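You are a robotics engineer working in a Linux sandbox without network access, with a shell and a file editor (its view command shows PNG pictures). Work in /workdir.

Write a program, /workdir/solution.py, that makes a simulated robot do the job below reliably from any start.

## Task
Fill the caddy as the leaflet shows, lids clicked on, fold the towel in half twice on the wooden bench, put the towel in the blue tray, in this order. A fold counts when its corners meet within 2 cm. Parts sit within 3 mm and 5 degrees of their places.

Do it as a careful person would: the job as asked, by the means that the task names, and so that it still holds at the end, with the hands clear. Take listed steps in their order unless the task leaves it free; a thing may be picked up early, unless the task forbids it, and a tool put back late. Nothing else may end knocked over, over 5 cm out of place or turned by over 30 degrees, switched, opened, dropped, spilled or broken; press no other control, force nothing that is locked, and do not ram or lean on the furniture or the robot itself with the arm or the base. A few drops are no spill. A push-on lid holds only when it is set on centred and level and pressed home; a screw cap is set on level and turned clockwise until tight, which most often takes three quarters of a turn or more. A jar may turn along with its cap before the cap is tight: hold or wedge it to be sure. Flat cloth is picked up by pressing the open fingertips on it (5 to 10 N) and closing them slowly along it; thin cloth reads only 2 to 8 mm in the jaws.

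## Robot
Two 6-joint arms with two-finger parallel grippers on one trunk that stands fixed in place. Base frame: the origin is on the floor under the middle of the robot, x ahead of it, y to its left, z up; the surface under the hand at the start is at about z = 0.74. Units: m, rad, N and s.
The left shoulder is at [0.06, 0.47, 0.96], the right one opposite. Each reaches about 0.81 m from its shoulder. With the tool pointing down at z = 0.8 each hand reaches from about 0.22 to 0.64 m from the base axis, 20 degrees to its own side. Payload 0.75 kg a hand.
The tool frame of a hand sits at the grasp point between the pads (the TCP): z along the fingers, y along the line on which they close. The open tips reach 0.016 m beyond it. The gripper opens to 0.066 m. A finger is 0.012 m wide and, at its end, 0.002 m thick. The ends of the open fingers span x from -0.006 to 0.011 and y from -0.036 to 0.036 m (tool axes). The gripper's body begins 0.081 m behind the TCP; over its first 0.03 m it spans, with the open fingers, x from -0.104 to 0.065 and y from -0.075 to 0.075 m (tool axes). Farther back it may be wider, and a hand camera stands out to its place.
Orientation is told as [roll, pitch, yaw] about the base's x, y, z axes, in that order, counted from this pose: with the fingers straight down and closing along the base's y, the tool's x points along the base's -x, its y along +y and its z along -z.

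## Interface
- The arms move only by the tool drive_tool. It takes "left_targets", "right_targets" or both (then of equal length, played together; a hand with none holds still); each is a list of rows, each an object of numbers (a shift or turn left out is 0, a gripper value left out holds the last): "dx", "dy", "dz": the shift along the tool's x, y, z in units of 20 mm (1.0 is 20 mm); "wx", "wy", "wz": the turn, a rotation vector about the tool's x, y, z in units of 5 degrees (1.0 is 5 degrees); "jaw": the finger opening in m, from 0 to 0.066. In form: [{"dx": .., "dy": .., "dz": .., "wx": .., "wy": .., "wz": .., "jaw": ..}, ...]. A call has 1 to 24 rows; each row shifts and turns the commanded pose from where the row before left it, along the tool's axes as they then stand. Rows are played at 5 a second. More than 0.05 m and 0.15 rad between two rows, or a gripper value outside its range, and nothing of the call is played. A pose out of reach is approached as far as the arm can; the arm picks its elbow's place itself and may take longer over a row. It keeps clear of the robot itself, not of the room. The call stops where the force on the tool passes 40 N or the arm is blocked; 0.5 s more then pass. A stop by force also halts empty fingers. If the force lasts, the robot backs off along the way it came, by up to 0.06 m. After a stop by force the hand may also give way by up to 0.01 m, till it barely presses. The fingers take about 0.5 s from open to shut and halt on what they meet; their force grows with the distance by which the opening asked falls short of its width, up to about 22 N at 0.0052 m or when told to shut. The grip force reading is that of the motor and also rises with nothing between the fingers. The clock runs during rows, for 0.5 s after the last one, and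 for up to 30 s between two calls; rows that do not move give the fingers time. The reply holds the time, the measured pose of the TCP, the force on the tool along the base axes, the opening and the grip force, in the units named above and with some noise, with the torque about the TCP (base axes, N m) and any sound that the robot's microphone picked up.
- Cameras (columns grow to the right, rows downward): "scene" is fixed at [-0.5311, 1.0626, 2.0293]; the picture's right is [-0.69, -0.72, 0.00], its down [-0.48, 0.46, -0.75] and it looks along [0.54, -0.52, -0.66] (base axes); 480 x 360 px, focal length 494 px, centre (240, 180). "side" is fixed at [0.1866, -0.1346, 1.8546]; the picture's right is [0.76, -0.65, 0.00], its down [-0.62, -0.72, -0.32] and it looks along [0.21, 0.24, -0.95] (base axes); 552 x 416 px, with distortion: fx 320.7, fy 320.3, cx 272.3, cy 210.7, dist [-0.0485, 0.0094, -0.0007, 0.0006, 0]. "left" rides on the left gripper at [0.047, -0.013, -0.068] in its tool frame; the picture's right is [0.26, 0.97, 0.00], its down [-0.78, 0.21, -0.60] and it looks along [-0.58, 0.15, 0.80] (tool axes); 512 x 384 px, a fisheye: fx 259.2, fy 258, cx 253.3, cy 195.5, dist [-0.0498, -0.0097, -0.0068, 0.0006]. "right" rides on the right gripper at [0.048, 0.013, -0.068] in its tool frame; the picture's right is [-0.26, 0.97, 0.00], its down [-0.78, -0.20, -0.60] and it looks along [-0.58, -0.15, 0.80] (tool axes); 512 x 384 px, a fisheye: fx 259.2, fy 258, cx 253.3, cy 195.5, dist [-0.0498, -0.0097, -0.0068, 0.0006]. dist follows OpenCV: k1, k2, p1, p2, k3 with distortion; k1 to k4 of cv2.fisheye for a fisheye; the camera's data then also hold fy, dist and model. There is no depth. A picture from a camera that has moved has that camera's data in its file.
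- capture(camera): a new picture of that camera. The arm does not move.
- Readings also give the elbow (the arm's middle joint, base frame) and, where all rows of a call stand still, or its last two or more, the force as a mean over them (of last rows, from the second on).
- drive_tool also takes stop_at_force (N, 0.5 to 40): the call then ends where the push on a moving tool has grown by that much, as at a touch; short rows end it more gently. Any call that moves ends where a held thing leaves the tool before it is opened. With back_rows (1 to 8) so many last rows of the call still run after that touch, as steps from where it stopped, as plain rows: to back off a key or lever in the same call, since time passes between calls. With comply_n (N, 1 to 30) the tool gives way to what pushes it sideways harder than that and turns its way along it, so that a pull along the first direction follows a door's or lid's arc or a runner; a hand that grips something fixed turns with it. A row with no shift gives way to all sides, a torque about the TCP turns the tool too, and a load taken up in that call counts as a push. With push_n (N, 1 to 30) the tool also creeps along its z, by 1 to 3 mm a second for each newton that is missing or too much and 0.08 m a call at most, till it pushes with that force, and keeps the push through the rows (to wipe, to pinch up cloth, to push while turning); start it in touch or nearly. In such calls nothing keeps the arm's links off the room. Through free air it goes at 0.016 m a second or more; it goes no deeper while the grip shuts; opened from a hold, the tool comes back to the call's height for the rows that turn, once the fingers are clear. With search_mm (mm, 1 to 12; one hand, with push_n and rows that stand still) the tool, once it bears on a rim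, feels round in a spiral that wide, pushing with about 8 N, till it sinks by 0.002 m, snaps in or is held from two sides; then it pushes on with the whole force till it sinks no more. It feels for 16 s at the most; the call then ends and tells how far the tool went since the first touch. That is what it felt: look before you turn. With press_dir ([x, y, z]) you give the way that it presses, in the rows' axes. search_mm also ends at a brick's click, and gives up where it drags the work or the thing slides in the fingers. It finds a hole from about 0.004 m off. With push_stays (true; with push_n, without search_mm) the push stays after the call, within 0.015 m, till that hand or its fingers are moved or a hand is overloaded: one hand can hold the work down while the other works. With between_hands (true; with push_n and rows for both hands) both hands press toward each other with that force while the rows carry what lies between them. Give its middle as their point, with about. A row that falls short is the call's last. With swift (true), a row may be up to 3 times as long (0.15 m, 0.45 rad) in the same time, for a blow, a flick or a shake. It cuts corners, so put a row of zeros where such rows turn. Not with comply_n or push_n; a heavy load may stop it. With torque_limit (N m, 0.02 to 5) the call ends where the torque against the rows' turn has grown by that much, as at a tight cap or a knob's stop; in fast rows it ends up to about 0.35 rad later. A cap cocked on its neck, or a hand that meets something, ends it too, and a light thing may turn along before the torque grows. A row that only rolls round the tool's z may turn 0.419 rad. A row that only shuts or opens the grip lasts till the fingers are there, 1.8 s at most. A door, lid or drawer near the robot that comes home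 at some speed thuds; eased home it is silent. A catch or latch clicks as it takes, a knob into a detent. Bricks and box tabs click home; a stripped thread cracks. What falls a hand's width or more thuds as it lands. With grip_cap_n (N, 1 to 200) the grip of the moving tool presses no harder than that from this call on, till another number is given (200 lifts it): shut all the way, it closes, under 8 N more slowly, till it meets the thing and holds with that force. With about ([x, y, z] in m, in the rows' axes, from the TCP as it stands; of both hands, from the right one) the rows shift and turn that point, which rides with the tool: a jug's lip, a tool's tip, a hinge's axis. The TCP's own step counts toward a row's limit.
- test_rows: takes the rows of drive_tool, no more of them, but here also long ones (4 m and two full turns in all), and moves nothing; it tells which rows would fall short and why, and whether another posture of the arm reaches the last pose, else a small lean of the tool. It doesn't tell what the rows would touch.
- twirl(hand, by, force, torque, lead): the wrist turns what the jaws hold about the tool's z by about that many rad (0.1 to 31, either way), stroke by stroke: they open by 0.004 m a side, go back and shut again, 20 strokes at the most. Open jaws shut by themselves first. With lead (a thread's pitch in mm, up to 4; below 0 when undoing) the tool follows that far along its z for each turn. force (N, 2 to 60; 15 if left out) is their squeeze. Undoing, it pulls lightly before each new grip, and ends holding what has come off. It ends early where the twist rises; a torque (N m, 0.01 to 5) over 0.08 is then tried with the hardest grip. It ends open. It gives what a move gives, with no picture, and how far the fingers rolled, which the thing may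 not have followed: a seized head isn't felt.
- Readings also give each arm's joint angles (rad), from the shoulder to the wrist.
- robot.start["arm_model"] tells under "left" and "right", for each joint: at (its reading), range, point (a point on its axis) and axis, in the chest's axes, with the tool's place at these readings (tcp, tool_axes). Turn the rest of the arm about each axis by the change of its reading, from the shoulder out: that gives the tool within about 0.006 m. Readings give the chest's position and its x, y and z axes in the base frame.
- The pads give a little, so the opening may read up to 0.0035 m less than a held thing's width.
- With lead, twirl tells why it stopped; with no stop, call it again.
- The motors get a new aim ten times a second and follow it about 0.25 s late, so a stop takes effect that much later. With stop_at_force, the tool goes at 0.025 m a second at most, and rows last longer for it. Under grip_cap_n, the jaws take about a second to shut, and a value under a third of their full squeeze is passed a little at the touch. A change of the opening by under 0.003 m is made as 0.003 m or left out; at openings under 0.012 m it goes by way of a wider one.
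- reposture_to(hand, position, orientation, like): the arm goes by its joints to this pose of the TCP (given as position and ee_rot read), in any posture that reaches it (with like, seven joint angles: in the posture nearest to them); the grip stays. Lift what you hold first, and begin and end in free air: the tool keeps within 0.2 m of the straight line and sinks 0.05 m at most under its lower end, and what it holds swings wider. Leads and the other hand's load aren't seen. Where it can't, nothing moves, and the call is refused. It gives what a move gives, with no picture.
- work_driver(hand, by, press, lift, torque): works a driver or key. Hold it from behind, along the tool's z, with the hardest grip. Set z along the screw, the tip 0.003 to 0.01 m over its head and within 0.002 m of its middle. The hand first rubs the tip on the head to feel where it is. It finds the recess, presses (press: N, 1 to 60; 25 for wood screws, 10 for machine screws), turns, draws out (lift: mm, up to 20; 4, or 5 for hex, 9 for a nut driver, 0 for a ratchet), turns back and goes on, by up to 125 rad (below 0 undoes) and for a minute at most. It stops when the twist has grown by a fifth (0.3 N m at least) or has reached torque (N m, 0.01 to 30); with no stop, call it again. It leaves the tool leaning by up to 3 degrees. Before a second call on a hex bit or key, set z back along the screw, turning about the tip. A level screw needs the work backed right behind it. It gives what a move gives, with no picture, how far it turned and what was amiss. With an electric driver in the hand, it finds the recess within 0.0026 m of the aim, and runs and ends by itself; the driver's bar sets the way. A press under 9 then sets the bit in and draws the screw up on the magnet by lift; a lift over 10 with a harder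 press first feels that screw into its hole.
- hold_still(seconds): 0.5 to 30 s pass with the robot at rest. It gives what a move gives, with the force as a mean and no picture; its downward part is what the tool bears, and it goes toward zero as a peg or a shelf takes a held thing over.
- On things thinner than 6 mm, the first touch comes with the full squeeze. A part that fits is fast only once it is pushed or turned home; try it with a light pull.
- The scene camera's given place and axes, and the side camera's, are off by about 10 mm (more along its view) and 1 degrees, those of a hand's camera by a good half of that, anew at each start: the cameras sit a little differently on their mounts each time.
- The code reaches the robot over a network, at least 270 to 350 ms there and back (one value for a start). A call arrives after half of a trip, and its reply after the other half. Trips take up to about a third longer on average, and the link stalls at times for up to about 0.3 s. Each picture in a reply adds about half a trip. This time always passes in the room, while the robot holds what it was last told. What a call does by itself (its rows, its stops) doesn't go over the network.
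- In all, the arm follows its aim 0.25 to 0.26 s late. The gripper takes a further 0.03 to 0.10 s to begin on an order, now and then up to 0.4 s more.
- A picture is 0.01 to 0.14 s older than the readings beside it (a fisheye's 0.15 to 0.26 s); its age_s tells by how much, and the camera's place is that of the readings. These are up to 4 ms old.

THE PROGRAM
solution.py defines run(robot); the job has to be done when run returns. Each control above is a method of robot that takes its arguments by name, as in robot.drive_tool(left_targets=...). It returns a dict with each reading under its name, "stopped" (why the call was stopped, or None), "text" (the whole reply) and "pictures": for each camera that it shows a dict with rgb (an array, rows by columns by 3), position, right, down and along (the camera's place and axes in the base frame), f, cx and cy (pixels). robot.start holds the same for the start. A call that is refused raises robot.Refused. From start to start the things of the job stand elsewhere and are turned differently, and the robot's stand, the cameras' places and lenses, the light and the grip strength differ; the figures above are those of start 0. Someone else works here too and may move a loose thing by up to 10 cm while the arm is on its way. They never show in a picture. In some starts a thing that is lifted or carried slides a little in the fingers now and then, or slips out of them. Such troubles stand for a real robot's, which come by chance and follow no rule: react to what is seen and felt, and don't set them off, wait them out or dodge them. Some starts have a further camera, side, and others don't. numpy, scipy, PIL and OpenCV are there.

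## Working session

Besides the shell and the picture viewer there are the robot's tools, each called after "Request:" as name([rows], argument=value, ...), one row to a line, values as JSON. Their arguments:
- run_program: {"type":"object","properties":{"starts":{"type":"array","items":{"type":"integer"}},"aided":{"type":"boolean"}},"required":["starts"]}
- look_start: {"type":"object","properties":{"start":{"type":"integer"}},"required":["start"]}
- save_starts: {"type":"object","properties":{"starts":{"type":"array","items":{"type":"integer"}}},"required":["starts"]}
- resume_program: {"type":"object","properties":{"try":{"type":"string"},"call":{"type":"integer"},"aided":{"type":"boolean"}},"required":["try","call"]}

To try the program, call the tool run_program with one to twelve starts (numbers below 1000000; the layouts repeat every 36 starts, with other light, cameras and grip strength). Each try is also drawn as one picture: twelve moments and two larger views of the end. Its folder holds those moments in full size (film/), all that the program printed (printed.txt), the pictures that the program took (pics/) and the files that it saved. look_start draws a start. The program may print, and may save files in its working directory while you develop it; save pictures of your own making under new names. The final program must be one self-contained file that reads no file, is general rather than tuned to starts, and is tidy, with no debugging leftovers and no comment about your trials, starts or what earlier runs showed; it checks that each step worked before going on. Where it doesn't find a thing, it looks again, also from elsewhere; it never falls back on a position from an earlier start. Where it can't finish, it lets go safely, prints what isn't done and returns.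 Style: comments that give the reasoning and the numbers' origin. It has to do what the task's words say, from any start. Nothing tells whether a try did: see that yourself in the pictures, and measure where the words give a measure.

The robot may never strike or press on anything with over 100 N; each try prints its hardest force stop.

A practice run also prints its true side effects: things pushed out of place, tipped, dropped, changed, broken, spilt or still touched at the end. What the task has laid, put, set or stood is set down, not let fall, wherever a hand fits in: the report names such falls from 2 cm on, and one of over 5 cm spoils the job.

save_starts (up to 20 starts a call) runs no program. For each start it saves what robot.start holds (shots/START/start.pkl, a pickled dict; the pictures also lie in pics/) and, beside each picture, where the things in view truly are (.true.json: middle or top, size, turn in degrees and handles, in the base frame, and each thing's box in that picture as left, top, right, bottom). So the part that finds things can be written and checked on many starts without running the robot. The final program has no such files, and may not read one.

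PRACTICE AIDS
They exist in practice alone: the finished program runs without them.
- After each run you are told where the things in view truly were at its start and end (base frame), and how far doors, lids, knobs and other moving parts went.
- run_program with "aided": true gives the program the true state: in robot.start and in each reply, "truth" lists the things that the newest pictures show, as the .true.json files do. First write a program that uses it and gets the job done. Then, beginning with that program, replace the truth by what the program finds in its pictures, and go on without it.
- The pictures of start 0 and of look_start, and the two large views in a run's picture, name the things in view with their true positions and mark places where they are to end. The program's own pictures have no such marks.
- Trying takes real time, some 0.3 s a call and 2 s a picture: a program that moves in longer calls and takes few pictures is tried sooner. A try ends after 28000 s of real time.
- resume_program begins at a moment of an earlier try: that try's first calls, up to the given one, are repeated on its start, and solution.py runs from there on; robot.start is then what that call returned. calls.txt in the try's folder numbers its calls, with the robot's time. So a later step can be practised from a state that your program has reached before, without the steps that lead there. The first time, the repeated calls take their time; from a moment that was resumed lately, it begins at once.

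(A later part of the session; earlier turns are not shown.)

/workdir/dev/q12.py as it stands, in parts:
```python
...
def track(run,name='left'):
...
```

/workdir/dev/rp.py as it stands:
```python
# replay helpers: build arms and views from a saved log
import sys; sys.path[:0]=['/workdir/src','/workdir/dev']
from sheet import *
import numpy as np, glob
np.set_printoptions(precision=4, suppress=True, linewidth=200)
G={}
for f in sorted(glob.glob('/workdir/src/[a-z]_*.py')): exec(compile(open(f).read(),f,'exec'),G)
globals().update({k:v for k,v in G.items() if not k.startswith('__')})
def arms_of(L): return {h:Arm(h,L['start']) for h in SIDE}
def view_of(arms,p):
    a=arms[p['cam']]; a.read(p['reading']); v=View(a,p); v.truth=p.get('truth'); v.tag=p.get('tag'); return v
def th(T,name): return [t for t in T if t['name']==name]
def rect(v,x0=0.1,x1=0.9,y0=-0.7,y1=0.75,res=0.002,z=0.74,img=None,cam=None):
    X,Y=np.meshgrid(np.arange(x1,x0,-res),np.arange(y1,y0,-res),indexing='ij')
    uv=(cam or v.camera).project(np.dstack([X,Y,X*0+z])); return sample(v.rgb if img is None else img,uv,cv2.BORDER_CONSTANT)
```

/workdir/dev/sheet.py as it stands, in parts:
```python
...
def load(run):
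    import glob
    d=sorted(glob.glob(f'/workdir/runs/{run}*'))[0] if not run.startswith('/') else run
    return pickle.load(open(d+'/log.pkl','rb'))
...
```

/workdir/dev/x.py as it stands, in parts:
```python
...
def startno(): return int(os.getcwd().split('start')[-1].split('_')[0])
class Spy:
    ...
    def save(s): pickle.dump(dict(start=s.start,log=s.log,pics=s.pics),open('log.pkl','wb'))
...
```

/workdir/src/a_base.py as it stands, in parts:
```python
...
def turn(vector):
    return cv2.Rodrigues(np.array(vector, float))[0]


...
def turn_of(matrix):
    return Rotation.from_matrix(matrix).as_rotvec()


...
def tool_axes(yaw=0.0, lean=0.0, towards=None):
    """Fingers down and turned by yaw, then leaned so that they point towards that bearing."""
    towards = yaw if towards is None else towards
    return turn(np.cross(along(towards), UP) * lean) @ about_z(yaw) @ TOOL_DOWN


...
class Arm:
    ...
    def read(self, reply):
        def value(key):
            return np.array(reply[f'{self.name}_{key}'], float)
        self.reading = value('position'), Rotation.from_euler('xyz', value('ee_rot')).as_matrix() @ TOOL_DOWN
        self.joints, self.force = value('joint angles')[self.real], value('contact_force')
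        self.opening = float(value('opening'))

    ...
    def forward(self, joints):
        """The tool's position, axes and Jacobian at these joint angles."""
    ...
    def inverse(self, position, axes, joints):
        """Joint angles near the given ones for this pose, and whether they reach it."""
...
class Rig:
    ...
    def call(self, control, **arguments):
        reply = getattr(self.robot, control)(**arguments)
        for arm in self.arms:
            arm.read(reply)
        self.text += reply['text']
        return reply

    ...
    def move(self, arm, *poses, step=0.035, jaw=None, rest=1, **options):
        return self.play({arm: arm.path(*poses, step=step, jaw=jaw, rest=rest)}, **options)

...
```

View /workdir/runs/025_start0/film.png

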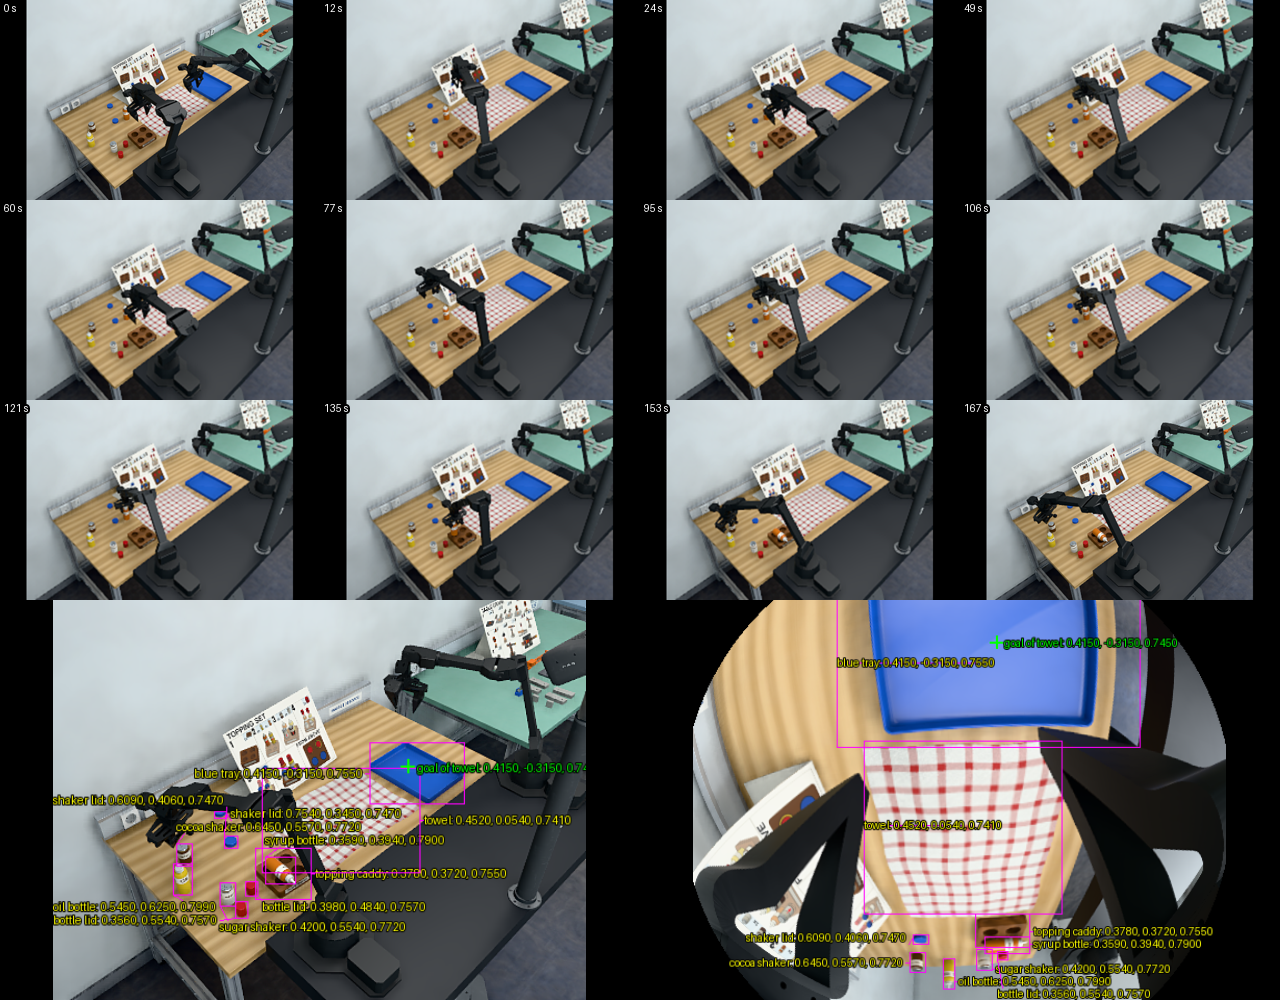

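```bash
cd /workdir; cat > dev/q13.py <<'E'
from q12 import *
run=sys.argv[1]; O=track(run); lo,hi=int(sys.argv[2]),int(sys.argv[3]); L=load(run)
for a,b in zip(O,O[1:]):
    if lo<=b['n']<=hi:
        pa,pb=(np.array(L['log'][x['n']-1]['reply']['left_position']) for x in (a,b)); arm=Arm.__new__(Arm)
        print(b['n'],b['rows'],'dcmd',np.degrees(b['cmd']-a['cmd']).round(2),'draw',np.degrees(b['raw']-a['raw']).round(1),'lag',np.degrees(b['cmd']-b['m']).round(1),'dp',((pb-pa)*1000).round(1))
print(np.degrees(b['raw']).round())
E
cd dev; python q13.py 025_start0 54 66 | sed 's/  */ /g'; python q13.py 025_start2 60 70 | sed 's/  */ /g'; sed -n '/^\[56\] held/,/^\[67\]/p' ../runs/025_start0/out.txt | cut -c1-80;  sed -n '/^\[60\] held/,/^\[71\]/p' ../runs/025_start2/out.txt | cut -c1-80
```

```text
54 4 dcmd [0. 0. 0. 0. 0. 0.] draw [ 0. 0. 0.1 0. -0.1 0.1] lag [ 0.1 -0.6 0.5 -0.3 -0.8 0.3] dp [-0.2 0. -0.5]
55 14 dcmd [ -2.96 -34.83 42.7 -4.41 -7.99 12.26] draw [ -2.5 -34. 42.4 -4.1 -7.4 11.8] lag [-0.2 -1.3 0.8 -0.7 -1.4 0.9] dp [-167.3 71.8 59.9]
57 4 dcmd [ 1.15 4.13 1.6 -1.38 -5.1 2.11] draw [ 0.4 2.8 1.8 -1.1 -5.2 1.9] lag [ 0.5 -0.1 0.6 -1.1 -1.3 1.1] dp [ -0.4 -2.6 -22.2]
58 3 dcmd [-0.04 0.01 -0.04 0.24 -0.05 -0.47] draw [0. 0. 0.1 0. 0. 0. ] lag [ 0.4 -0. 0.5 -0.8 -1.3 0.7] dp [-0.2 0. -0.2]
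59 3 dcmd [-0.06 0. -0.04 0.12 -0.09 -0.1 ] draw [ 0.1 0. 0. 0.2 0. -0.1] lag [ 0.3 -0. 0.4 -0.7 -1.4 0.5] dp [-0.1 -0.3 -0.1]
60 3 dcmd [-0.05 0. -0. -0.17 -0.09 0.13] draw [0. 0. 0. 0. 0. 0.] lag [ 0.3 -0. 0.4 -0.9 -1.4 0.8] dp [-0.1 0. -0.1]
61 3 dcmd [-0.05 0. 0. -0.02 -0.11 0.31] draw [ 0. 0. 0. 0. -0.1 -0.2] lag [ 0.2 -0.1 0.5 -1. -1.7 1.1] dp [-0.1 -0.1 -0.1]
62 3 dcmd [-0.07 -0. 0.02 -0.09 -0.16 0.1 ] draw [ 0. 0.1 0. -0.8 -0.2 0.8] lag [ 0.2 -0.1 0.4 -0.4 -1.4 0.6] dp [1.3 0.8 0.1]
63 3 dcmd [ 0.01 0. -0.16 0.75 0.27 -0.92] draw [ 0. 0. 0. 1. 0. -0.8] lag [ 0.1 -0.1 0.2 -0.5 -1.2 0.3] dp [-1.1 -1.9 -0.2]
65 5 dcmd [-0.33 1.57 0.78 -0.47 -2.25 0.76] draw [ 0. 1. 0.3 -0.1 -2. -0.2] lag [-0.1 0.4 0.7 -0.8 -1.4 1.3] dp [ 2.8 -0.6 -6.3]
66 7 dcmd [-0.08 2.98 0.91 -0.62 -3.51 0.64] draw [-0.2 1.3 0.3 -1. -4.2 1.2] lag [-0.1 2.1 1.4 -0.5 -0.8 0.6] dp [ 9.4 -1.9 -5.3]
[-17. 24. 81. -2. 61. -2.]
61 4 dcmd [ 0.75 2.72 1.46 -1.94 -3.87 2.57] draw [ 0.4 2.5 1.9 -2.3 -4.1 3.1] lag [ 0.2 0.2 0.3 -0.5 -1.2 0.5] dp [ -1.8 0. -24.2]
62 3 dcmd [-0.05 -0.03 0. -0.33 -0.24 0.24] draw [ 0. 0. 0.2 -0.3 -0.4 0. ] lag [ 0.1 0.1 0.1 -0.4 -1.1 0.5] dp [ 0.1 0.5 -1. ]
63 3 dcmd [-0.04 -0. 0. -0.1 -0.28 0.08] draw [0. 0. 0. 0. 0. 0.] lag [ 0.1 0.1 0. -0.5 -1.3 0.7] dp [-0.1 0.1 -0.2]
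64 3 dcmd [-0.04 0.01 -0. -0.09 -0.31 0.08] draw [ 0. 0.1 0.1 0. -0.3 0. ] lag [ 0. 0.1 0.1 -0.6 -1.4 0.7] dp [ 0.7 -0.7 0.2]
65 3 dcmd [-0.01 -0. 0. -0.15 -0.03 0.1 ] draw [0. 0. 0. 0. 0. 0.] lag [ 0. 0.1 0. -0.8 -1.4 0.8] dp [-0.1 0. -0.2]
66 3 dcmd [-0.02 -0. 0. -0.17 -0.04 0.12] draw [0. 0. 0. 0. 0. 0.] lag [ 0. 0.1 0. -0.9 -1.4 0.9] dp [ 0. 0.1 -0.1]
67 3 dcmd [-0.02 0. 0. -0.14 -0.05 0.1 ] draw [0. 0. 0. 0. 0. 0.] lag [ 0. 0. 0. -1.1 -1.5 1. ] dp [ 0.1 0. -0.1]
69 4 dcmd [-0.18 0.89 0.34 -0.41 -1.15 0.56] draw [-0.1 0.5 0. -0.8 -1.2 0.9] lag [-0.1 0.5 0.2 -0.7 -1.4 0.8] dp [ 2.9 -0.2 -3. ]
70 7 dcmd [-0.22 2.45 0.82 -1.09 -2.76 1.49] draw [ 0. 0.3 0.1 -1.8 -2.5 1.5] lag [-0.3 2.6 1. -0.1 -1.7 0.8] dp [ 7.9 -1.4 -0.7]
[ 30. 14. 123. -24. 36. 78.]
[56] held syrup bottle q=0.90 tilt=[0.3 0.1] err [ 0.6 -0.9  0.2] true [0.411, 0
[56] caddy caddy q=0.97 tilt=[0.1 0.3] err [ 0.7 -1.8 -0.5] true [0.378, 0.372, 
   off [-0.1  3.6 50.9] place [0.4114 0.3994 0.7473] held [-0.2 -0.2 -0.5]
    miss [-0.1  3.6 23.9]
    miss [-0.1  0.4  1.9]
    miss [-0.3  0.4  1.7]
    miss [-0.4  0.1  1.6]
    miss [-0.5  0.1  1.5]
    miss [-0.8  0.   1.4]
    miss [1.1 1.1 1.5]
[64] held syrup bottle q=0.93 tilt=[-0.3  0.4] err [ 0.  -1.2 -0.5] true [0.411,
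[64] caddy caddy q=0.96 tilt=[-0.1  0.4] err [ 0.6 -2.3 -0.9] true [0.378, 0.372
   off [-0.  -0.4 28.6] place [0.4114 0.3988 0.747 ] held [-0.1 -0.   0. ]
   lower 0.018 0.0 [ 3.3 -1.4 22.3] [-2.9  0.4  9.3] 0.0391
   lower 0.0 2.0 [15.9 -4.1 17.1] [-4.6 -0.7 24.1] 0.0391
[67] in syrup bottle q=0.00 tilt=[-3.6  1.2] err [ 1.7 -2.  -6.3] true [0.422, 0
[60] held oil bottle q=0.94 tilt=[0.3 0.5] err [ 0.8 -1.6  0.5] true [0.455, 0.3
[60] caddy caddy q=0.97 tilt=[-0.   0.4] err [ 0.4 -1.4 -0.5] true [0.423, 0.366
   off [ 0.1 -0.7 50.8] place [0.4554 0.3346 0.7477] held [ 1.1 -0.3  0.3]
    miss [ 0.1 -0.7 23.8]
    miss [-1.5 -0.2 -0. ]
    miss [-1.2  0.5 -1. ]
    miss [-1.3  0.6 -1.2]
    miss [-0.4 -0.3 -1.1]
    miss [-0.5 -0.3 -1.3]
    miss [-0.5 -0.2 -1.4]
[68] held oil bottle q=0.94 tilt=[-0.5 -0.1] err [ 0.1 -1.4  0. ] true [0.455, 0
[68] caddy caddy q=0.93 tilt=[0.1 0.3] err [ 0.2 -1.3 -0.3] true [0.423, 0.366, 
   off [ 0.4 -0.2 25.2] place [0.4553 0.3348 0.7478] held [-0. -0. -0.]
   lower 0.018 0.0 [ 3.6 -0.7 22.5] [0.3 0.4 6.2] 0.0385
   lower 0.0 2.0 [14.2 -2.7 21.9] [-7.7  0.6 29. ] 0.0385
[71] in oil bottle q=0.00 tilt=[-3.6  0.5] err [ 0.7 -1.5 -0.4] true [0.466, 0.3
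```

```bash
cd /workdir; cat > solution.py <<'E'
exec(open('/workdir/dev/x.py').read())
def run(robot):
    sp=Spy(robot); rig=Rig(sp); L,R=rig.arms
    def jcmd(qs):
        rows=[]
        for q in qs:
            p,A,_=L.forward(q); s=L.command[1].T@(p-L.command[0]); w=turn_of(L.command[1].T@A); L.command=(p,A)
            rows.append(dict(zip(('dx','dy','dz','wx','wy','wz'),map(float,(*(s/0.02),*(w/(5*DEG)))))))
        rig.call('drive_tool',left_targets=rows); return L.joints
    try:
        rig.move(L,(np.array((0.40,0.38,0.92)),tool_axes(0*DEG,15*DEG)),rest=3)
        q0,_=L.inverse(*L.command,L.joints); rig.call('hold_still',seconds=5)
        for j in (4,3,2):
            print('JOINT',j+1); m0=L.joints; p0=L.position
            for k in [*range(1,15),*range(13,1,-1)]:
                q=q0.copy(); q[j]+=k*0.1*DEG*(1.5 if j==2 else 1); m=jcmd([q]*3); print(k,np.degrees(m-m0).round(1),((L.position-p0)*1000).round(1))
            q0=q
    finally: sp.save()
E
```

```text
(no output)
```

Request:
run_program(starts=[2])

```text
start 2: the program ran to its end; ended at 125 s after 80 calls; force stops 0; side effects: none; picture: runs/026_start2/film.png
truly, at the start (base frame, m): topping caddy middle [0.423, 0.366, 0.755], turned -88.0 degrees; syrup bottle middle [0.606, 0.498, 0.799], turned -50.0 degrees; oil bottle middle [0.54, 0.392, 0.799], turned 175.0 degrees; sugar shaker middle [0.693, 0.428, 0.772], turned 12.0 degrees; cocoa shaker middle [0.63, 0.382, 0.772], turned 100.0 degrees; bottle lid middle [0.324, 0.53, 0.757], turned -134.0 degrees; bottle lid middle [0.424, 0.567, 0.757], turned 80.0 degrees; shaker lid middle [0.526, 0.541, 0.747], turned 5.0 degrees; shaker lid middle [0.57, 0.312, 0.747], turned -76.0 degrees; towel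 middle [0.452, 0.054, 0.741], its own corners [[0.286, -0.179, 0.741], [0.604, -0.183, 0.741], [0.611, 0.279, 0.741], [0.294, 0.282, 0.743]], 100% lying open; wooden bench top [0.56, 0.05, 0.74], turned -90.0 degrees; blue tray top [0.415, -0.315, 0.745], turned -90.0 degrees; blue tray middle [0.415, -0.315, 0.755], turned -90.0 degrees
truly, at the end (base frame, m): topping caddy middle [0.423, 0.366, 0.755], turned -88.0 degrees; syrup bottle middle [0.606, 0.498, 0.799], turned -50.0 degrees; oil bottle middle [0.54, 0.392, 0.799], turned 175.0 degrees; sugar shaker middle [0.693, 0.428, 0.772], turned 12.0 degrees; cocoa shaker middle [0.63, 0.382, 0.772], turned 100.0 degrees; bottle lid middle [0.324, 0.53, 0.757], turned -134.0 degrees; bottle lid middle [0.424, 0.567, 0.757], turned 80.0 degrees; shaker lid middle [0.526, 0.541, 0.747], turned 5.0 degrees; shaker lid middle [0.57, 0.312, 0.747], turned -76.0 degrees; towel middle [0.452, 0.054, 0.741], its own corners [[0.286, -0.179, 0.741], [0.604, -0.183, 0.741], [0.611, 0.279, 0.741], [0.294, 0.282, 0.743]], 100% lying open; wooden bench top [0.56, 0.05, 0.74], turned -90.0 degrees; blue tray top [0.415, -0.315, 0.745], turned -90.0 degrees; blue tray middle [0.415, -0.315, 0.755], turned -90.0 degrees
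```

```bash
cd /workdir; sed 's/  */ /g;s/-0\. /0 /g;s/-0\.\]/0]/g;s/ 0\. / 0 /g' runs/026_start2/out.txt | pr -3 -t -w 170
```

```text
JOINT 5							 JOINT 4						  JOINT 3
1 [0. 0.1 0 0. 0 0. ] [-0.2 0 -0.2]			 1 [0. 0 0. 0 0. 0.] [0. 0 0.]				  1 [ 0 0. 0 0. -0.1 0 ] [ 0.4 -0.2 0.1]
2 [0. 0.1 0.1 0 0. 0 ] [-0.3 0 -0.4]			 2 [ 0 0. 0 0. -0.1 0.1] [ 0 0. -0.1]			  2 [ 0 0. 0.1 0 -0.3 0 ] [ 1. -0.3 0 ]
3 [0. 0.1 0.1 0 0. 0 ] [-0.4 0 -0.5]			 3 [ 0 0. 0 0.5 -0.1 0.1] [-0.5 -1.2 -0.3]		  3 [ 0 0. 0.1 -0.3 0 0. ] [ 0.2 0.8 -0.3]
4 [0.1 0.1 0.1 0 0. 0.1] [-0.5 0 -0.7]			 4 [ 0 0. 0 0.5 -0.1 0.1] [-0.4 -1.2 -0.3]		  4 [ 0 0. 0.1 -0.3 -0.1 0.1] [ 0.2 0.8 -0.4]
5 [ 0.1 0.1 0.1 -0.4 0.2 0.4] [-0.8 0.5 -1. ]		 5 [ 0 0. 0 0.5 -0.1 0.1] [-0.4 -1.2 -0.4]		  5 [ 0 0. 0.5 -0.3 -0.2 0.2] [-1.6 1.3 -2.1]
6 [ 0.2 0.2 0.1 -0.4 0.2 0.4] [-0.9 0.5 -1.1]		 6 [ 0 0. 0 0.5 -0.1 0.1] [-0.5 -1.2 -0.4]		  6 [ 0 0. 0.6 -0.3 -0.2 0.2] [-1.9 1.3 -2.6]
7 [ 0.3 0.2 0.1 -0.5 0.2 0.6] [-1.7 -0.1 -1.3]		 7 [ 0 0. 0 0.5 -0.1 0.1] [-0.5 -1.2 -0.5]		  7 [ 0 0. 0.8 -0.3 -0.3 0.2] [-3.1 1.7 -3.6]
8 [ 0.3 0.2 0.1 -0.5 0.2 0.6] [-1.8 -0.1 -1.5]		 8 [ 0 0. 0 1. -0.1 0.1] [-1.1 -2.3 -0.4]		  8 [ 0 0. 0.9 -0.2 -0.3 0.2] [-3.6 1.7 -4.1]
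9 [ 0.3 0.2 0.2 -0.5 0.2 0.6] [-1.9 -0.1 -1.6]		 9 [ 0 0. 0 1. -0.1 0.1] [-1.1 -2.3 -0.5]		  9 [ 0 0. 1.2 -0.2 -0.3 0.2] [-6. 2.5 -6. ]
10 [ 0.3 0.3 0.2 -0.5 1.1 0.6] [-4.5 0.9 -3. ]		 10 [ 0 0. 0 1. -0.1 0.1] [-1.1 -2.3 -0.5]		  10 [ 0 0. 1.3 -0.2 -0.3 0.2] [-6.3 2.5 -6.3]
11 [ 0.4 0.4 0.1 -0.5 1.1 0.6] [-4.4 0.8 -3. ]		 11 [ 0 0. 0 1. -0.1 0.1] [-1.1 -2.3 -0.5]		  11 [ 0 0. 1.3 -0.3 0 0.2] [-7.3 3.1 -6.6]
12 [ 0.4 0.4 0.1 -0.5 1.1 0.6] [-4.3 0.7 -2.9]		 12 [ 0 0. 0.1 1. -0.1 0.2] [-1.2 -2.3 -0.6]		  12 [ 0 0. 1.4 -0.3 -0.1 0.1] [-7.4 3.1 -6.7]
13 [ 0.4 0.4 0.1 -0.5 1.1 0.6] [-4.2 0.7 -2.9]		 13 [ 0 0. 0.1 1.5 -0.1 0.2] [-1.4 -3.3 -0.6]		  13 [ 0 0. 1.4 -0.3 -0.1 0.1] [-7.5 3.1 -7. ]
14 [ 0.4 0.4 0.1 -0.5 1.1 0.7] [-4.2 0.6 -2.9]		 14 [ 0 0. 0.1 1.5 -0.1 0.2] [-1.4 -3.3 -0.7]		  14 [ 0 0. 1.8 -0.3 -0.4 0.1] [-8.7 3.5 -9. ]
13 [ 0.4 0.4 0.1 -0.5 1.1 0.7] [-4.2 0.6 -3. ]		 13 [-0.1 0.1 0.1 1.5 -0.1 0.2] [-1.4 -3.2 -0.7]	  13 [ 0 0. 1.8 -0.3 -0.4 0.1] [-8.9 3.6 -9.2]
12 [ 0.4 0.4 0.1 -0.5 1.1 0.7] [-4.2 0.5 -3. ]		 12 [ 0 0.1 0.1 1.3 -0.2 0.2] [-1. -2.9 -0.6]		  12 [ 0 0. 1.9 -0.3 -0.4 0.1] [-9.1 3.7 -9.3]
11 [ 0.4 0.4 0.1 -0.5 1.1 0.7] [-4.2 0.5 -3. ]		 11 [-0.1 0.1 0.1 1.3 -0.2 0.2] [-1.1 -2.9 -0.7]	  11 [ 0 0. 1.8 -0.3 -0.2 0.1] [-9.5 4. -8.9]
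10 [ 0.4 0.4 0.1 -0.5 1.1 0.7] [-4.1 0.5 -3.1]		 10 [-0.1 0.1 0.1 1.3 -0.2 0.2] [-1.1 -2.9 -0.7]	  10 [ 0 0. 1.8 -0.2 0 0.1] [-10. 4.1 -8.9]
9 [ 0.4 0.4 0 -0.5 1.1 0.7] [-3.9 0.5 -3.2]		 9 [-0.1 0 0.1 1.2 -0.2 0.2] [-1. -2.7 -0.8]		  9 [ 0 0. 1.8 -0.3 -0.2 0.1] [-9. 3.9 -8.6]
8 [ 0.4 0.4 0 -0.3 0.7 0.7] [-2.5 -0.6 -2.8]		 8 [-0.1 0 0.1 1.2 -0.2 0.2] [-1. -2.6 -0.8]		  8 [ 0 0. 1.7 -0.3 -0.2 0.1] [-8.8 3.9 -8.7]
7 [ 0.4 0.4 0 -0.3 0.7 0.6] [-2.5 -0.6 -2.9]		 7 [-0.1 0 0.1 1.2 -0.2 0.2] [-1.1 -2.6 -0.9]		  7 [ 0 0. 1.6 -0.3 -0.1 0.1] [-8.5 3.8 -8. ]
6 [ 0.4 0.5 0 -0.3 0.6 0.6] [-2.5 -0.6 -3. ]		 6 [-0.1 0 0.1 1.2 -0.3 0.2] [-0.8 -2.6 -0.8]		  6 [ 0 0. 1.4 -0.4 -0.1 0.1] [-7.4 3.6 -7.1]
5 [ 0.4 0.5 0 -0.3 0.6 0.6] [-2.3 -0.7 -2.9]		 5 [-0.1 0 0.1 0.5 -0.1 0.4] [-1.2 -0.8 -0.9]		  5 [ 0 0. 1.4 -0.4 -0.1 0.1] [-7.1 3.5 -6.8]
4 [ 0.4 0.5 0 -0.2 0.2 0 ] [-0.8 -1.4 -2.7]		 4 [-0.1 0 0.1 0.5 -0.1 0.4] [-1.1 -0.8 -0.8]		  4 [ 0 0. 1.1 -0.4 0.1 0.1] [-5.7 3. -5.4]
3 [ 0.4 0.5 0 -0.3 0.2 0 ] [-0.8 -1.3 -2.8]		 3 [-0.1 0 0.1 0.5 -0.1 0.4] [-1.1 -0.8 -0.8]		  3 [ 0 0. 1. -0.5 0.1 0.1] [-5.2 3.1 -5.1]
2 [ 0.4 0.5 0 -0.3 0.2 0 ] [-0.9 -1.3 -2.8]		 2 [-0.1 0 0.1 0.5 -0.1 0.4] [-1.1 -0.8 -0.8]		  2 [ 0 0. 0.8 -0.5 0 0.2] [-4. 2.5 -3.7]
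```

```bash
cd /workdir; cat > solution.py <<'E'
exec(open('/workdir/dev/x.py').read())
def run(robot):
    sp=Spy(robot); rig=Rig(sp); L,R=rig.arms
    def cmd(p,A):
        s=L.command[1].T@(p-L.command[0]); w=turn_of(L.command[1].T@A); L.command=(p,A)
        r=rig.call('drive_tool',left_targets=[dict(zip(('dx','dy','dz','wx','wy','wz'),map(float,(*(s/0.02),*(w/(5*DEG)))))),{},{},{}]); return r
    try:
        rig.move(L,(np.array((0.40,0.47,0.92)),tool_axes(0*DEG,15*DEG)),rest=3)
        p0,A0=L.command; rig.call('hold_still',seconds=5)
        mode=startno()%3
        print('MODE',mode,p0,np.degrees(Rotation.from_matrix(A0@TOOL_DOWN).as_euler('xyz'))); m0=L.joints; r0=L.position
        for k in [*range(1,23),*range(21,0,-1)]:
            if mode==0: r=cmd(p0,turn([0,k*0.1*DEG,0])@A0)
            if mode==1: r=cmd(p0+[0,k*0.0004,0],A0)
            if mode==2: r=cmd(p0+[k*0.0004,0,0],A0)
            print(k,np.degrees(L.joints-m0).round(1),((L.position-r0)*1000).round(1),L.force)
    finally: sp.save()
E
```

```text
(no output)
```

Request:
run_program(starts=[0,1,2], aided=true)

```text
start 0: the program ran to its end; ended at 80 s after 45 calls; force stops 0; side effects: none; picture: runs/027_start0/film.png
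truly, at the start (base frame, m): topping caddy middle [0.378, 0.372, 0.755], turned -93.0 degrees; syrup bottle middle [0.579, 0.334, 0.799], turned -173.0 degrees; oil bottle middle [0.547, 0.628, 0.799], turned -78.0 degrees; sugar shaker middle [0.42, 0.554, 0.772], turned -99.0 degrees; cocoa shaker middle [0.645, 0.557, 0.772], turned 7.0 degrees; bottle lid middle [0.398, 0.484, 0.757], turned -155.0 degrees; bottle lid middle [0.356, 0.554, 0.757], turned 43.0 degrees; shaker lid middle [0.754, 0.345, 0.747], turned -170.0 degrees; shaker lid middle [0.609, 0.406, 0.747], turned -11.0 degrees; towel middle [0.452, 0.054, 0.741], its own corners [[0.286, -0.179, 0.741], [0.604, -0.183, 0.741], [0.611, 0.279, 0.741], [0.294, 0.282, 0.743]], 100% lying open; wooden bench top [0.56, 0.05, 0.74], turned -90.0 degrees; blue tray top [0.415, -0.315, 0.745], turned -90.0 degrees; blue tray middle [0.415, -0.315, 0.755], turned -90.0 degrees
truly, at the end (base frame, m): topping caddy middle [0.378, 0.372, 0.755], turned -93.0 degrees; syrup bottle middle [0.579, 0.334, 0.799], turned -173.0 degrees; oil bottle middle [0.547, 0.628, 0.799], turned -78.0 degrees; sugar shaker middle [0.42, 0.554, 0.772], turned -99.0 degrees; cocoa shaker middle [0.645, 0.557, 0.772], turned 7.0 degrees; bottle lid middle [0.398, 0.484, 0.757], turned -155.0 degrees; bottle lid middle [0.356, 0.554, 0.757], turned 43.0 degrees; shaker lid middle [0.754, 0.345, 0.747], turned -170.0 degrees; shaker lid middle [0.609, 0.406, 0.747], turned -11.0 degrees; towel middle [0.452, 0.054, 0.741], its own corners [[0.286, -0.179, 0.741], [0.604, -0.183, 0.741], [0.611, 0.279, 0.741], [0.294, 0.282, 0.743]], 100% lying open; wooden bench top [0.56, 0.05, 0.74], turned -90.0 degrees; blue tray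 top [0.415, -0.315, 0.745], turned -90.0 degrees; blue tray middle [0.415, -0.315, 0.755], turned -90.0 degrees

start 1: the program ran to its end; ended at 78 s after 45 calls; force stops 0; side effects: none; picture: runs/027_start1/film.png
truly, at the start (base frame, m): topping caddy middle [0.336, 0.405, 0.755], turned -89.0 degrees; syrup bottle middle [0.757, 0.385, 0.799], turned -43.0 degrees; oil bottle middle [0.587, 0.401, 0.799], turned 126.0 degrees; sugar shaker middle [0.555, 0.505, 0.772], turned 92.0 degrees; cocoa shaker middle [0.484, 0.4, 0.772], turned -149.0 degrees; bottle lid middle [0.525, 0.315, 0.757], turned 18.0 degrees; bottle lid middle [0.649, 0.578, 0.757], turned 133.0 degrees; shaker lid middle [0.278, 0.556, 0.747], turned -27.0 degrees; shaker lid middle [0.446, 0.489, 0.747], turned 150.0 degrees; towel middle [0.452, 0.054, 0.741], its own corners [[0.286, -0.179, 0.741], [0.604, -0.183, 0.741], [0.611, 0.279, 0.741], [0.294, 0.282, 0.743]], 100% lying open; wooden bench top [0.56, 0.05, 0.74], turned -90.0 degrees; blue tray top [0.415, -0.315, 0.745], turned -90.0 degrees; blue tray middle [0.415, -0.315, 0.755], turned -90.0 degrees
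truly, at the end (base frame, m): topping caddy middle [0.336, 0.405, 0.755], turned -89.0 degrees; syrup bottle middle [0.757, 0.385, 0.799], turned -43.0 degrees; oil bottle middle [0.587, 0.401, 0.799], turned 126.0 degrees; sugar shaker middle [0.555, 0.505, 0.772], turned 92.0 degrees; cocoa shaker middle [0.484, 0.4, 0.772], turned -149.0 degrees; bottle lid middle [0.525, 0.315, 0.757], turned 18.0 degrees; bottle lid middle [0.649, 0.578, 0.757], turned 133.0 degrees; shaker lid middle [0.278, 0.556, 0.747], turned -27.0 degrees; shaker lid middle [0.446, 0.489, 0.747], turned 150.0 degrees; towel middle [0.452, 0.054, 0.741], its own corners [[0.286, -0.179, 0.741], [0.604, -0.183, 0.741], [0.611, 0.279, 0.741], [0.294, 0.282, 0.743]], 100% lying open; wooden bench top [0.56, 0.05, 0.74], turned -90.0 degrees; blue tray top [0.415, -0.315, 0.745], turned -90.0 degrees; blue tray middle [0.415, -0.315, 0.755], turned -90.0 degrees

start 2: the program ran to its end; ended at 82 s after 45 calls; force stops 0; side effects: none; picture: runs/027_start2/film.png
truly, at the start (base frame, m): topping caddy middle [0.423, 0.366, 0.755], turned -88.0 degrees; syrup bottle middle [0.606, 0.498, 0.799], turned -50.0 degrees; oil bottle middle [0.54, 0.392, 0.799], turned 175.0 degrees; sugar shaker middle [0.693, 0.428, 0.772], turned 12.0 degrees; cocoa shaker middle [0.63, 0.382, 0.772], turned 100.0 degrees; bottle lid middle [0.324, 0.53, 0.757], turned -134.0 degrees; bottle lid middle [0.424, 0.567, 0.757], turned 80.0 degrees; shaker lid middle [0.526, 0.541, 0.747], turned 5.0 degrees; shaker lid middle [0.57, 0.312, 0.747], turned -76.0 degrees; towel middle [0.452, 0.054, 0.741], its own corners [[0.286, -0.179, 0.741], [0.604, -0.183, 0.741], [0.611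, 0.279, 0.741], [0.294, 0.282, 0.743]], 100% lying open; wooden bench top [0.56, 0.05, 0.74], turned -90.0 degrees; blue tray top [0.415, -0.315, 0.745], turned -90.0 degrees; blue tray middle [0.415, -0.315, 0.755], turned -90.0 degrees
truly, at the end (base frame, m): topping caddy middle [0.423, 0.366, 0.755], turned -88.0 degrees; syrup bottle middle [0.606, 0.498, 0.799], turned -50.0 degrees; oil bottle middle [0.54, 0.392, 0.799], turned 175.0 degrees; sugar shaker middle [0.693, 0.428, 0.772], turned 12.0 degrees; cocoa shaker middle [0.63, 0.382, 0.772], turned 100.0 degrees; bottle lid middle [0.324, 0.53, 0.757], turned -134.0 degrees; bottle lid middle [0.424, 0.567, 0.757], turned 80.0 degrees; shaker lid middle [0.526, 0.541, 0.747], turned 5.0 degrees; shaker lid middle [0.57, 0.312, 0.747], turned -76.0 degrees; towel middle [0.452, 0.054, 0.741], its own corners [[0.286, -0.179, 0.741], [0.604, -0.183, 0.741], [0.611, 0.279, 0.741], [0.294, 0.282, 0.743]], 100% lying open; wooden bench top [0.56, 0.05, 0.74], turned -90.0 degrees; blue tray top [0.415, -0.315, 0.745], turned -90.0 degrees; blue tray middle [0.415, -0.315, 0.755], turned -90.0 degrees
```

```bash
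cd /workdir; for s in 0 1 2; do sed 's/  */ /g;s/-0\. /0 /g;s/-0\.\]/0]/g;s/ 0\. / 0 /g;s/\[ /[/g' runs/027_start$s/out.txt | pr -2 -t -w 140 | expand | sed 's/   */  | /'; done
```

```text
MODE 0 [0.3981 0.4714 0.9161] [-0.0119 -14.36 0.1008]  | 22 [-0.1 1.2 -1.2 0 2.6 0 ] [-2.4 1. -2.6] [-5. 1.4 -0.6]
1 [0. 0 0. 0 0. 0.] [-0.2 0.1 -0.2] [0.5 -0.8 2.4]  | 21 [-0.1 1.2 -1.2 0 2.6 0 ] [-2.2 0.9 -2.4] [-4.5 0.4 0 ]
2 [0. 0 0. 0 0. 0.] [-0.3 0.1 -0.4] [0.4 -0.9 1.6]  | 20 [-0.1 1.2 -1.3 0 2.6 0 ] [-2.1 0.9 -2.3] [-3. 1. -0.7]
3 [0. 0.1 0 0. 0 0. ] [-0.4 0.1 -0.5] [-2.1 -0.1 0.7]  | 19 [-0.1 1.2 -1.3 0 2.6 0 ] [-1.9 0.9 -2.2] [-2.6 1. -0.7]
4 [0. 0.1 0 0. 0 0. ] [-0.3 0.1 -0.4] [-1.3 0.2 1. ]  | 18 [-0.1 1.2 -1.3 -0.1 2.4 0 ] [-0.9 0.8 -2. ] [2.2 1.5 0.8]
5 [0 0.1 0 0.4 0.6 -0.2] [-2.3 -1. -1.2] [-3.8 0 -0.7]  | 17 [0 1.2 -1.3 -0.1 2.4 0 ] [-0.9 0.8 -2. ] [0.1 1.4 -0.8]
6 [0 0.2 0 0.4 0.6 -0.2] [-2.2 -0.8 -1.4] [-4.3 -1. 0.9]  | 16 [0 1.2 -1.3 -0.1 2.4 0 ] [-0.8 0.7 -2. ] [0. 1.3 1.1]
7 [0 0.2 0 0.4 0.7 -0.2] [-2.1 -0.7 -1.4] [-4. -0.7 0.4]  | 15 [0 1.2 -1.3 -0.1 2.4 0.1] [-0.8 0.6 -2. ] [0.4 1.2 0.1]
8 [0 0.4 -0.1 0.4 0.9 -0.3] [-2.9 -0.6 -2.8] [-4.5 -0.2 -1.3]  | 14 [0 1.2 -1.3 -0.1 1.9 0.1] [0.5 0.7 -1.6] [2. 1. 1.]
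9 [0 0.4 -0.1 0.4 0.9 -0.3] [-2.6 -0.6 -2.6] [-5. -0.1 -0.6]  | 13 [0 1.2 -1.3 -0.1 1.9 0.1] [0.4 0.7 -1.7] [2. 0.9 1.2]
10 [0 0.4 -0.2 0.4 0.9 -0.3] [-2.4 -0.5 -2.4] [-3.9 -0.3 -1. ]  | 12 [0 1.2 -1.1 -0.1 1.4 0.1] [1.4 0.6 -2.3] [5.9 0.2 1.9]
11 [-0.1 0.6 -0.4 0.4 1.4 -0.3] [-3. -0.5 -2.9] [-6.3 -0.6 -1.2]  | 11 [0 1.2 -1.1 -0.1 1.4 0.1] [1.1 0.6 -2.4] [5.7 -0.6 0.5]
12 [-0.1 0.6 -0.4 0.4 1.5 -0.3] [-2.7 -0.5 -2.6] [-5.2 -0.2 -0.5]  | 10 [0 1.1 -1. -0.1 1.4 0.1] [0.9 0.6 -2.6] [3.9 0.8 1. ]
13 [-0.1 0.6 -0.5 0.4 1.5 -0.3] [-2.4 -0.4 -2.4] [-4.9 0 -0.5]  | 9 [0 1.1 -1. -0.1 1.4 0.1] [0.4 0.5 -2.3] [4.5 1.2 -0.7]
14 [-0.1 0.7 -0.5 0.4 1.5 -0.3] [-2.1 -0.3 -2. ] [-4.7 0 -0.3]  | 8 [0 1.1 -0.9 -0.1 1.3 0.1] [0.5 0.5 -2.3] [5.9 0.1 0 ]
15 [-0.1 0.7 -0.7 0.4 2. -0.3] [-3.1 -0.2 -2.3] [-5.7 -1.3 -1. ]  | 7 [0 1.1 -0.9 -0.1 1.3 0.1] [0.3 0.5 -2.4] [6.2 -0.4 -0.4]
16 [-0.1 0.7 -0.8 0.4 2. -0.3] [-2.8 -0.2 -2. ] [-5.8 -1.2 -1.9]  | 6 [0 1.1 -0.9 -0.1 1.3 0.1] [0.2 0.5 -2.4] [5.2 0.4 -0.3]
17 [-0.1 0.8 -0.8 0.4 2. -0.3] [-2.5 -0.2 -1.8] [-5.8 -0.3 -0.6]  | 5 [0 1. -0.7 0.3 0.8 -0.1] [0.6 -0.6 -2.8] [6.4 -1.9 -0.3]
18 [-0.1 0.8 -0.9 0.4 2.1 -0.3] [-2.2 -0.2 -1.7] [-4.2 -0.2 -0.9]  | 4 [0 0.9 -0.6 0.3 0.8 -0.1] [0.4 -0.6 -2.9] [5.5 -0.9 -1.1]
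19 [-0.1 1. -1. 0.4 2.5 -0.3] [-2.9 -0.2 -2.1] [-6.7 -0.6 -0.6]  | 3 [0 0.9 -0.6 0.3 0.8 -0.1] [0.2 -0.5 -2.9] [5.8 -0.2 -0.6]
20 [-0.1 1. -1.1 0.4 2.5 -0.3] [-2.6 -0.2 -1.9] [-5.6 0.5 -0.7]  | 2 [0 0.9 -0.5 0.3 0.8 -0.1] [0.2 -0.5 -2.9] [4.2 -0.2 -0.6]
21 [-0.1 1.1 -1.1 0.4 2.5 -0.3] [-2.5 -0.2 -2.6] [-5.3 -0.7 0.9]  | 1 [0 0.9 -0.5 0.3 0.7 -0.1] [0.1 -0.4 -3. ] [3.8 -0.5 -0.6]
MODE 1 [0.3981 0.4714 0.9161] [-0.0123 -14.36 0.101 ]  | 22 [-1.6 0.2 0.1 0.5 -0.1 -1.9] [-1. 7.7 -1.9] [-1.5 -1.7 1. ]
1 [-0.1 0 0. 0 0. 0 ] [-0.2 0.1 -0.2] [0.2 -0.5 1.8]  | 21 [-1.6 0.2 0.1 0.5 -0.1 -1.9] [-1. 7.7 -1.9] [-0.1 -0.2 -0.3]
2 [-0.1 0.1 0 0. -0.1 0 ] [-0.3 0.1 -0.3] [0.3 -0.4 2. ]  | 20 [-1.6 0.2 0.1 0.5 -0.1 -1.9] [-1. 7.8 -1.9] [-0.2 -1.1 0.3]
3 [-0.1 0.1 0 0. -0.1 -0.1] [-0.4 0.2 -0.5] [-0.6 -1.5 0.9]  | 19 [-1.6 0.2 0.1 0.5 -0.1 -1.9] [-1. 7.9 -1.9] [-0.6 -0.9 0.6]
4 [-0.1 0.1 0 0. 0 -0.1] [-0.5 0.5 -0.8] [-0.3 -1.6 1.1]  | 18 [-1.6 0.2 0.1 0.5 -0.1 -1.9] [-1. 7.9 -2. ] [-0.4 -0.2 0.4]
5 [-0.2 0.1 0 0.1 0 -0.3] [-0.5 1. -0.9] [-1.1 -1. 1.7]  | 17 [-1.6 0.2 0.1 0.5 -0.1 -1.9] [-1. 7.8 -2. ] [0 -0.4 0.9]
6 [-0.2 0.1 0 0.1 0 -0.3] [-0.6 1. -0.9] [-1.8 -0.5 0.3]  | 16 [-1.6 0.2 0.1 0.5 -0.1 -1.9] [-1. 7.8 -2. ] [-0.2 0.4 1.9]
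7 [-0.3 0.1 0 0.1 0 -0.5] [-0.7 1.5 -1. ] [-1.9 -1.4 1.2]  | 15 [-1.6 0.2 0.1 0.5 -0.1 -1.9] [-1.1 7.8 -2.1] [0.9 1.9 0.6]
8 [-0.4 0.1 0 0.1 0 -0.5] [-0.8 1.7 -1. ] [-1.7 -1.7 1.4]  | 14 [-1.6 0.2 0.1 0.5 -0.1 -1.7] [-1.1 7.7 -2.1] [-0.9 1.1 0.3]
9 [-0.5 0.1 0 0.1 0 -0.6] [-0.8 2.2 -1. ] [-0.6 -2.1 0.5]  | 13 [-1.6 0.2 0.1 0.5 -0.1 -1.7] [-1.1 7.6 -2.1] [-0.6 0.9 1.7]
10 [-0.6 0.1 0.1 0.2 0 -0.8] [-0.5 2.7 -1. ] [-1. -2.3 1.6]  | 12 [-1.5 0.2 0.1 0.4 -0.1 -1.5] [-1.1 7.2 -2.1] [-1.6 0.9 1.7]
11 [-0.6 0.1 0.1 0.2 0 -0.8] [-0.6 2.7 -1.1] [-1.1 -1.8 0.9]  | 11 [-1.4 0.2 0.1 0.4 -0.1 -1.5] [-1.4 7. -2.4] [-0.3 1.2 1.3]
12 [-0.7 0.1 0.1 0.2 -0.1 -0.9] [-0.7 3.4 -1.5] [-1.3 -1. 0.9]  | 10 [-1.3 0.2 0.1 0.4 -0.1 -1.4] [-1.4 6.5 -2.4] [1.1 0.8 1.4]
13 [-0.8 0.2 0.1 0.2 -0.1 -1.1] [-0.9 3.8 -1.5] [-1. -0.6 1.7]  | 9 [-1.3 0.2 0.2 0.4 -0.1 -1.4] [-1.2 6.6 -2.5] [0.5 1.6 0.5]
14 [-0.9 0.2 0.1 0.3 -0.1 -1.2] [-0.7 4.4 -1.5] [-1. -0.9 1.1]  | 8 [-1.1 0.2 0.1 0.3 0 -1.1] [-1.6 5.4 -2.4] [-1.6 2.5 -1.9]
15 [-1.1 0.2 0.1 0.3 -0.1 -1.3] [-0.8 5.2 -1.8] [-0.9 -0.8 0.8]  | 7 [-1.1 0.2 0.1 0.3 0 -1.1] [-1.5 5.3 -2.4] [-1.5 1.9 -0.7]
16 [-1.1 0.2 0.1 0.3 -0.1 -1.4] [-0.9 5.3 -1.8] [1.3 -0.6 -0.1]  | 6 [-1.1 0.2 0.1 0.3 0 -1.1] [-1.5 5.2 -2.3] [-1.9 1. -1. ]
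17 [-1.2 0.2 0.1 0.4 -0.1 -1.5] [-0.9 5.9 -1.8] [-0.6 -1.3 0.2]  | 5 [-1.1 0.2 0.1 0.3 0 -1.1] [-1.4 5.1 -2.3] [-1.4 0.9 0.3]
18 [-1.2 0.2 0.1 0.4 -0.1 -1.5] [-0.9 6. -1.8] [-0.7 -1.5 -0.4]  | 4 [-0.8 0.2 0.1 0.2 0 -0.7] [-1.3 3.9 -2.4] [-0.5 0.3 2.1]
19 [-1.3 0.2 0.1 0.4 -0.1 -1.5] [-1. 6.1 -1.8] [0.2 -1.7 -0.4]  | 3 [-0.8 0.2 0.1 0.2 0 -0.7] [-1.3 3.8 -2.5] [-0.5 1. 1. ]
20 [-1.4 0.2 0.1 0.4 -0.1 -1.7] [-1. 7.1 -1.6] [-0.2 -1.1 0.6]  | 2 [-0.8 0.3 0.1 0.2 0 -0.7] [-1.3 3.7 -2.5] [-1.2 1.3 0.7]
21 [-1.4 0.2 0.1 0.4 -0.1 -1.7] [-1. 7.1 -1.6] [0 -0.9 -0.1]  | 1 [-0.6 0.3 0.1 0.2 0 -0.5] [-1.3 3. -2.1] [-0.8 1.5 0.9]
MODE 2 [0.3981 0.4714 0.9161] [-0.0121 -14.36 0.1009]  | 22 [0 2.1 -1.2 0 -0.1 0 ] [6.5 0 -5.3] [-5.6 -0.3 -1.2]
1 [0 0.3 0.1 0 -0.2 0 ] [0.3 -0.1 -1.2] [-0.7 0.5 2.4]  | 21 [0 2.1 -1.3 0 -0.1 0 ] [6.8 0.1 -4.9] [-5.3 -0.3 -0.6]
2 [0 0.4 0.1 0 -0.2 0 ] [0.2 0.1 -2.2] [-2.3 -1.2 1.8]  | 20 [0 2.1 -1.3 0 -0.1 0 ] [7. 0.1 -4.7] [-5. 0 -1.1]
3 [0 0.4 0.1 0 -0.2 0 ] [0.3 0.1 -2.2] [-2.5 -0.5 0.4]  | 19 [0 2.1 -1.3 0 -0.1 0 ] [7.3 0.1 -4.6] [-2.8 -0.6 -1.2]
4 [0 0.6 0 0. -0.2 0 ] [0.1 0.2 -2.8] [-4.6 0.1 -0.7]  | 18 [0 2.1 -1.4 0 -0.1 0 ] [7.5 -0.1 -4.5] [-1.6 0.1 -1.8]
5 [0 0.7 0 0. -0.2 0 ] [0.3 0.2 -3.1] [-3.5 -0.4 0.7]  | 17 [0 2.1 -1.4 0 -0.1 0 ] [7.6 -0.1 -4.5] [-1.1 0.3 -0.5]
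6 [0 0.7 0 0. -0.2 0 ] [0.5 0.2 -3. ] [-4. -0.4 0.6]  | 16 [0 2.1 -1.4 0 -0.1 0 ] [7.6 -0.1 -4.4] [1.4 -0.1 -0.6]
7 [0 0.7 -0.1 0 -0.2 0 ] [1. 0.1 -3.1] [-5.5 0.2 -0.2]  | 15 [0 2.1 -1.4 0 -0.1 0 ] [7.5 -0.1 -4.4] [1.4 -0.3 -1.5]
8 [0 0.9 -0.1 0 -0.2 0 ] [0.8 0.1 -4.2] [-5.3 -0.6 0 ]  | 14 [0 2.1 -1.3 0 -0.1 0 ] [7.3 -0.1 -4.5] [4.5 0 0.6]
9 [0 1. -0.2 0 -0.2 0 ] [1.1 0.1 -4. ] [-5.3 0.5 -0.3]  | 13 [0 2.1 -1.3 0 -0.1 0 ] [7.1 -0.1 -4.6] [4.5 0.6 0.2]
10 [0 1.1 -0.2 0 -0.2 0 ] [1.6 0 -4.4] [-6. 0.4 -0.6]  | 12 [0 2.1 -1.1 0 -0.2 0 ] [6.4 0.1 -5.4] [7.1 -0.2 0 ]
11 [0 1.1 -0.3 0 -0.2 0 ] [1.9 -0.1 -4.2] [-5.8 1.2 -0.6]  | 11 [0 2. -1.1 0 -0.2 0 ] [6.2 0.1 -5.6] [5.9 0 0.1]
12 [0 1.1 -0.3 0 -0.2 0 ] [2.1 -0.1 -4.3] [-5.5 -0.9 -0.1]  | 10 [0 2. -1. 0 -0.2 0 ] [5.9 0.1 -5.7] [5.9 0.6 -0.2]
13 [0 1.2 -0.4 0 -0.2 0 ] [2.4 -0.1 -4.3] [-6.4 -0.8 0.7]  | 9 [0 1.9 -0.9 0 -0.2 0 ] [5.4 0 -5.8] [6.8 -0.6 0.2]
14 [0 1.5 -0.6 0 -0.2 0 ] [3.2 0.1 -4.9] [-6.7 1. -0.4]  | 8 [0 1.9 -0.9 0 -0.2 0 ] [5.2 0 -5.8] [5.9 -0.4 -0.9]
15 [0 1.5 -0.6 0 -0.2 0 ] [3.6 0.1 -4.7] [-5.9 0.8 -0.9]  | 7 [0 1.9 -0.8 0 -0.2 0 ] [5. 0 -5.8] [5.6 0.1 -1.2]
16 [0 1.7 -0.7 0 -0.2 0 ] [4.1 0 -5.5] [-7.3 -0.7 -0.9]  | 6 [0 1.8 -0.7 0 -0.3 0.1] [4. -0.2 -5.8] [7.8 0.8 0 ]
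17 [0 1.7 -0.8 0 -0.2 0 ] [4.5 0 -5.2] [-5.8 0 -0.4]  | 5 [0 1.7 -0.6 0 -0.3 0.1] [3.8 -0.2 -5.9] [6.6 -0.1 -0.7]
18 [0 1.8 -0.9 0 -0.2 0 ] [5.3 0.1 -4.8] [-5.6 -0.4 -0.9]  | 4 [0 1.7 -0.6 0 -0.3 0.1] [3.6 -0.3 -6. ] [6.9 -0.5 -0.3]
19 [0 1.8 -1. 0 -0.2 0 ] [5.7 0.1 -4.6] [-5.2 -0.2 -1. ]  | 3 [0 1.6 -0.5 0 -0.3 0.1] [3.5 -0.3 -5.9] [6.2 -0.5 -1.5]
20 [0 1.8 -1. 0 -0.1 0 ] [5.8 0.2 -4.5] [-5.9 0.5 -1.3]  | 2 [0 1.6 -0.5 0 -0.3 0.1] [3.3 -0.3 -5.9] [7.1 -0.4 -1.6]
21 [0 2.1 -1.1 0 -0.1 0 ] [6.1 0 -5.5] [-7.8 0.2 -1. ]  | 1 [0 1.4 -0.3 0 -0.3 0.1] [2.4 0 -5.6] [6.9 0.2 -0.4]
```

```bash
cd /workdir; python - <<'E'
s=open('solution.py').read()
s=s.replace("r=rig.call('drive_tool',left_targets=[dict(zip(('dx','dy','dz','wx','wy','wz'),map(float,(*(s/0.02),*(w/(5*DEG)))))),{},{},{}]); return r",
"r=rig.call('drive_tool',left_targets=[dict(zip(('dx','dy','dz','wx','wy','wz'),map(float,(*(s/0.02),*(w/(5*DEG)))))),{'wz':0.8},{'wz':-0.8},{},{},{}]); return r")
s=s.replace("[*range(1,23),*range(21,0,-1)]","[*range(1,17),*range(15,3,-1)]").replace(",L.force)",")")
open('solution.py','w').write(s)
E
```

```text
(no output)
```

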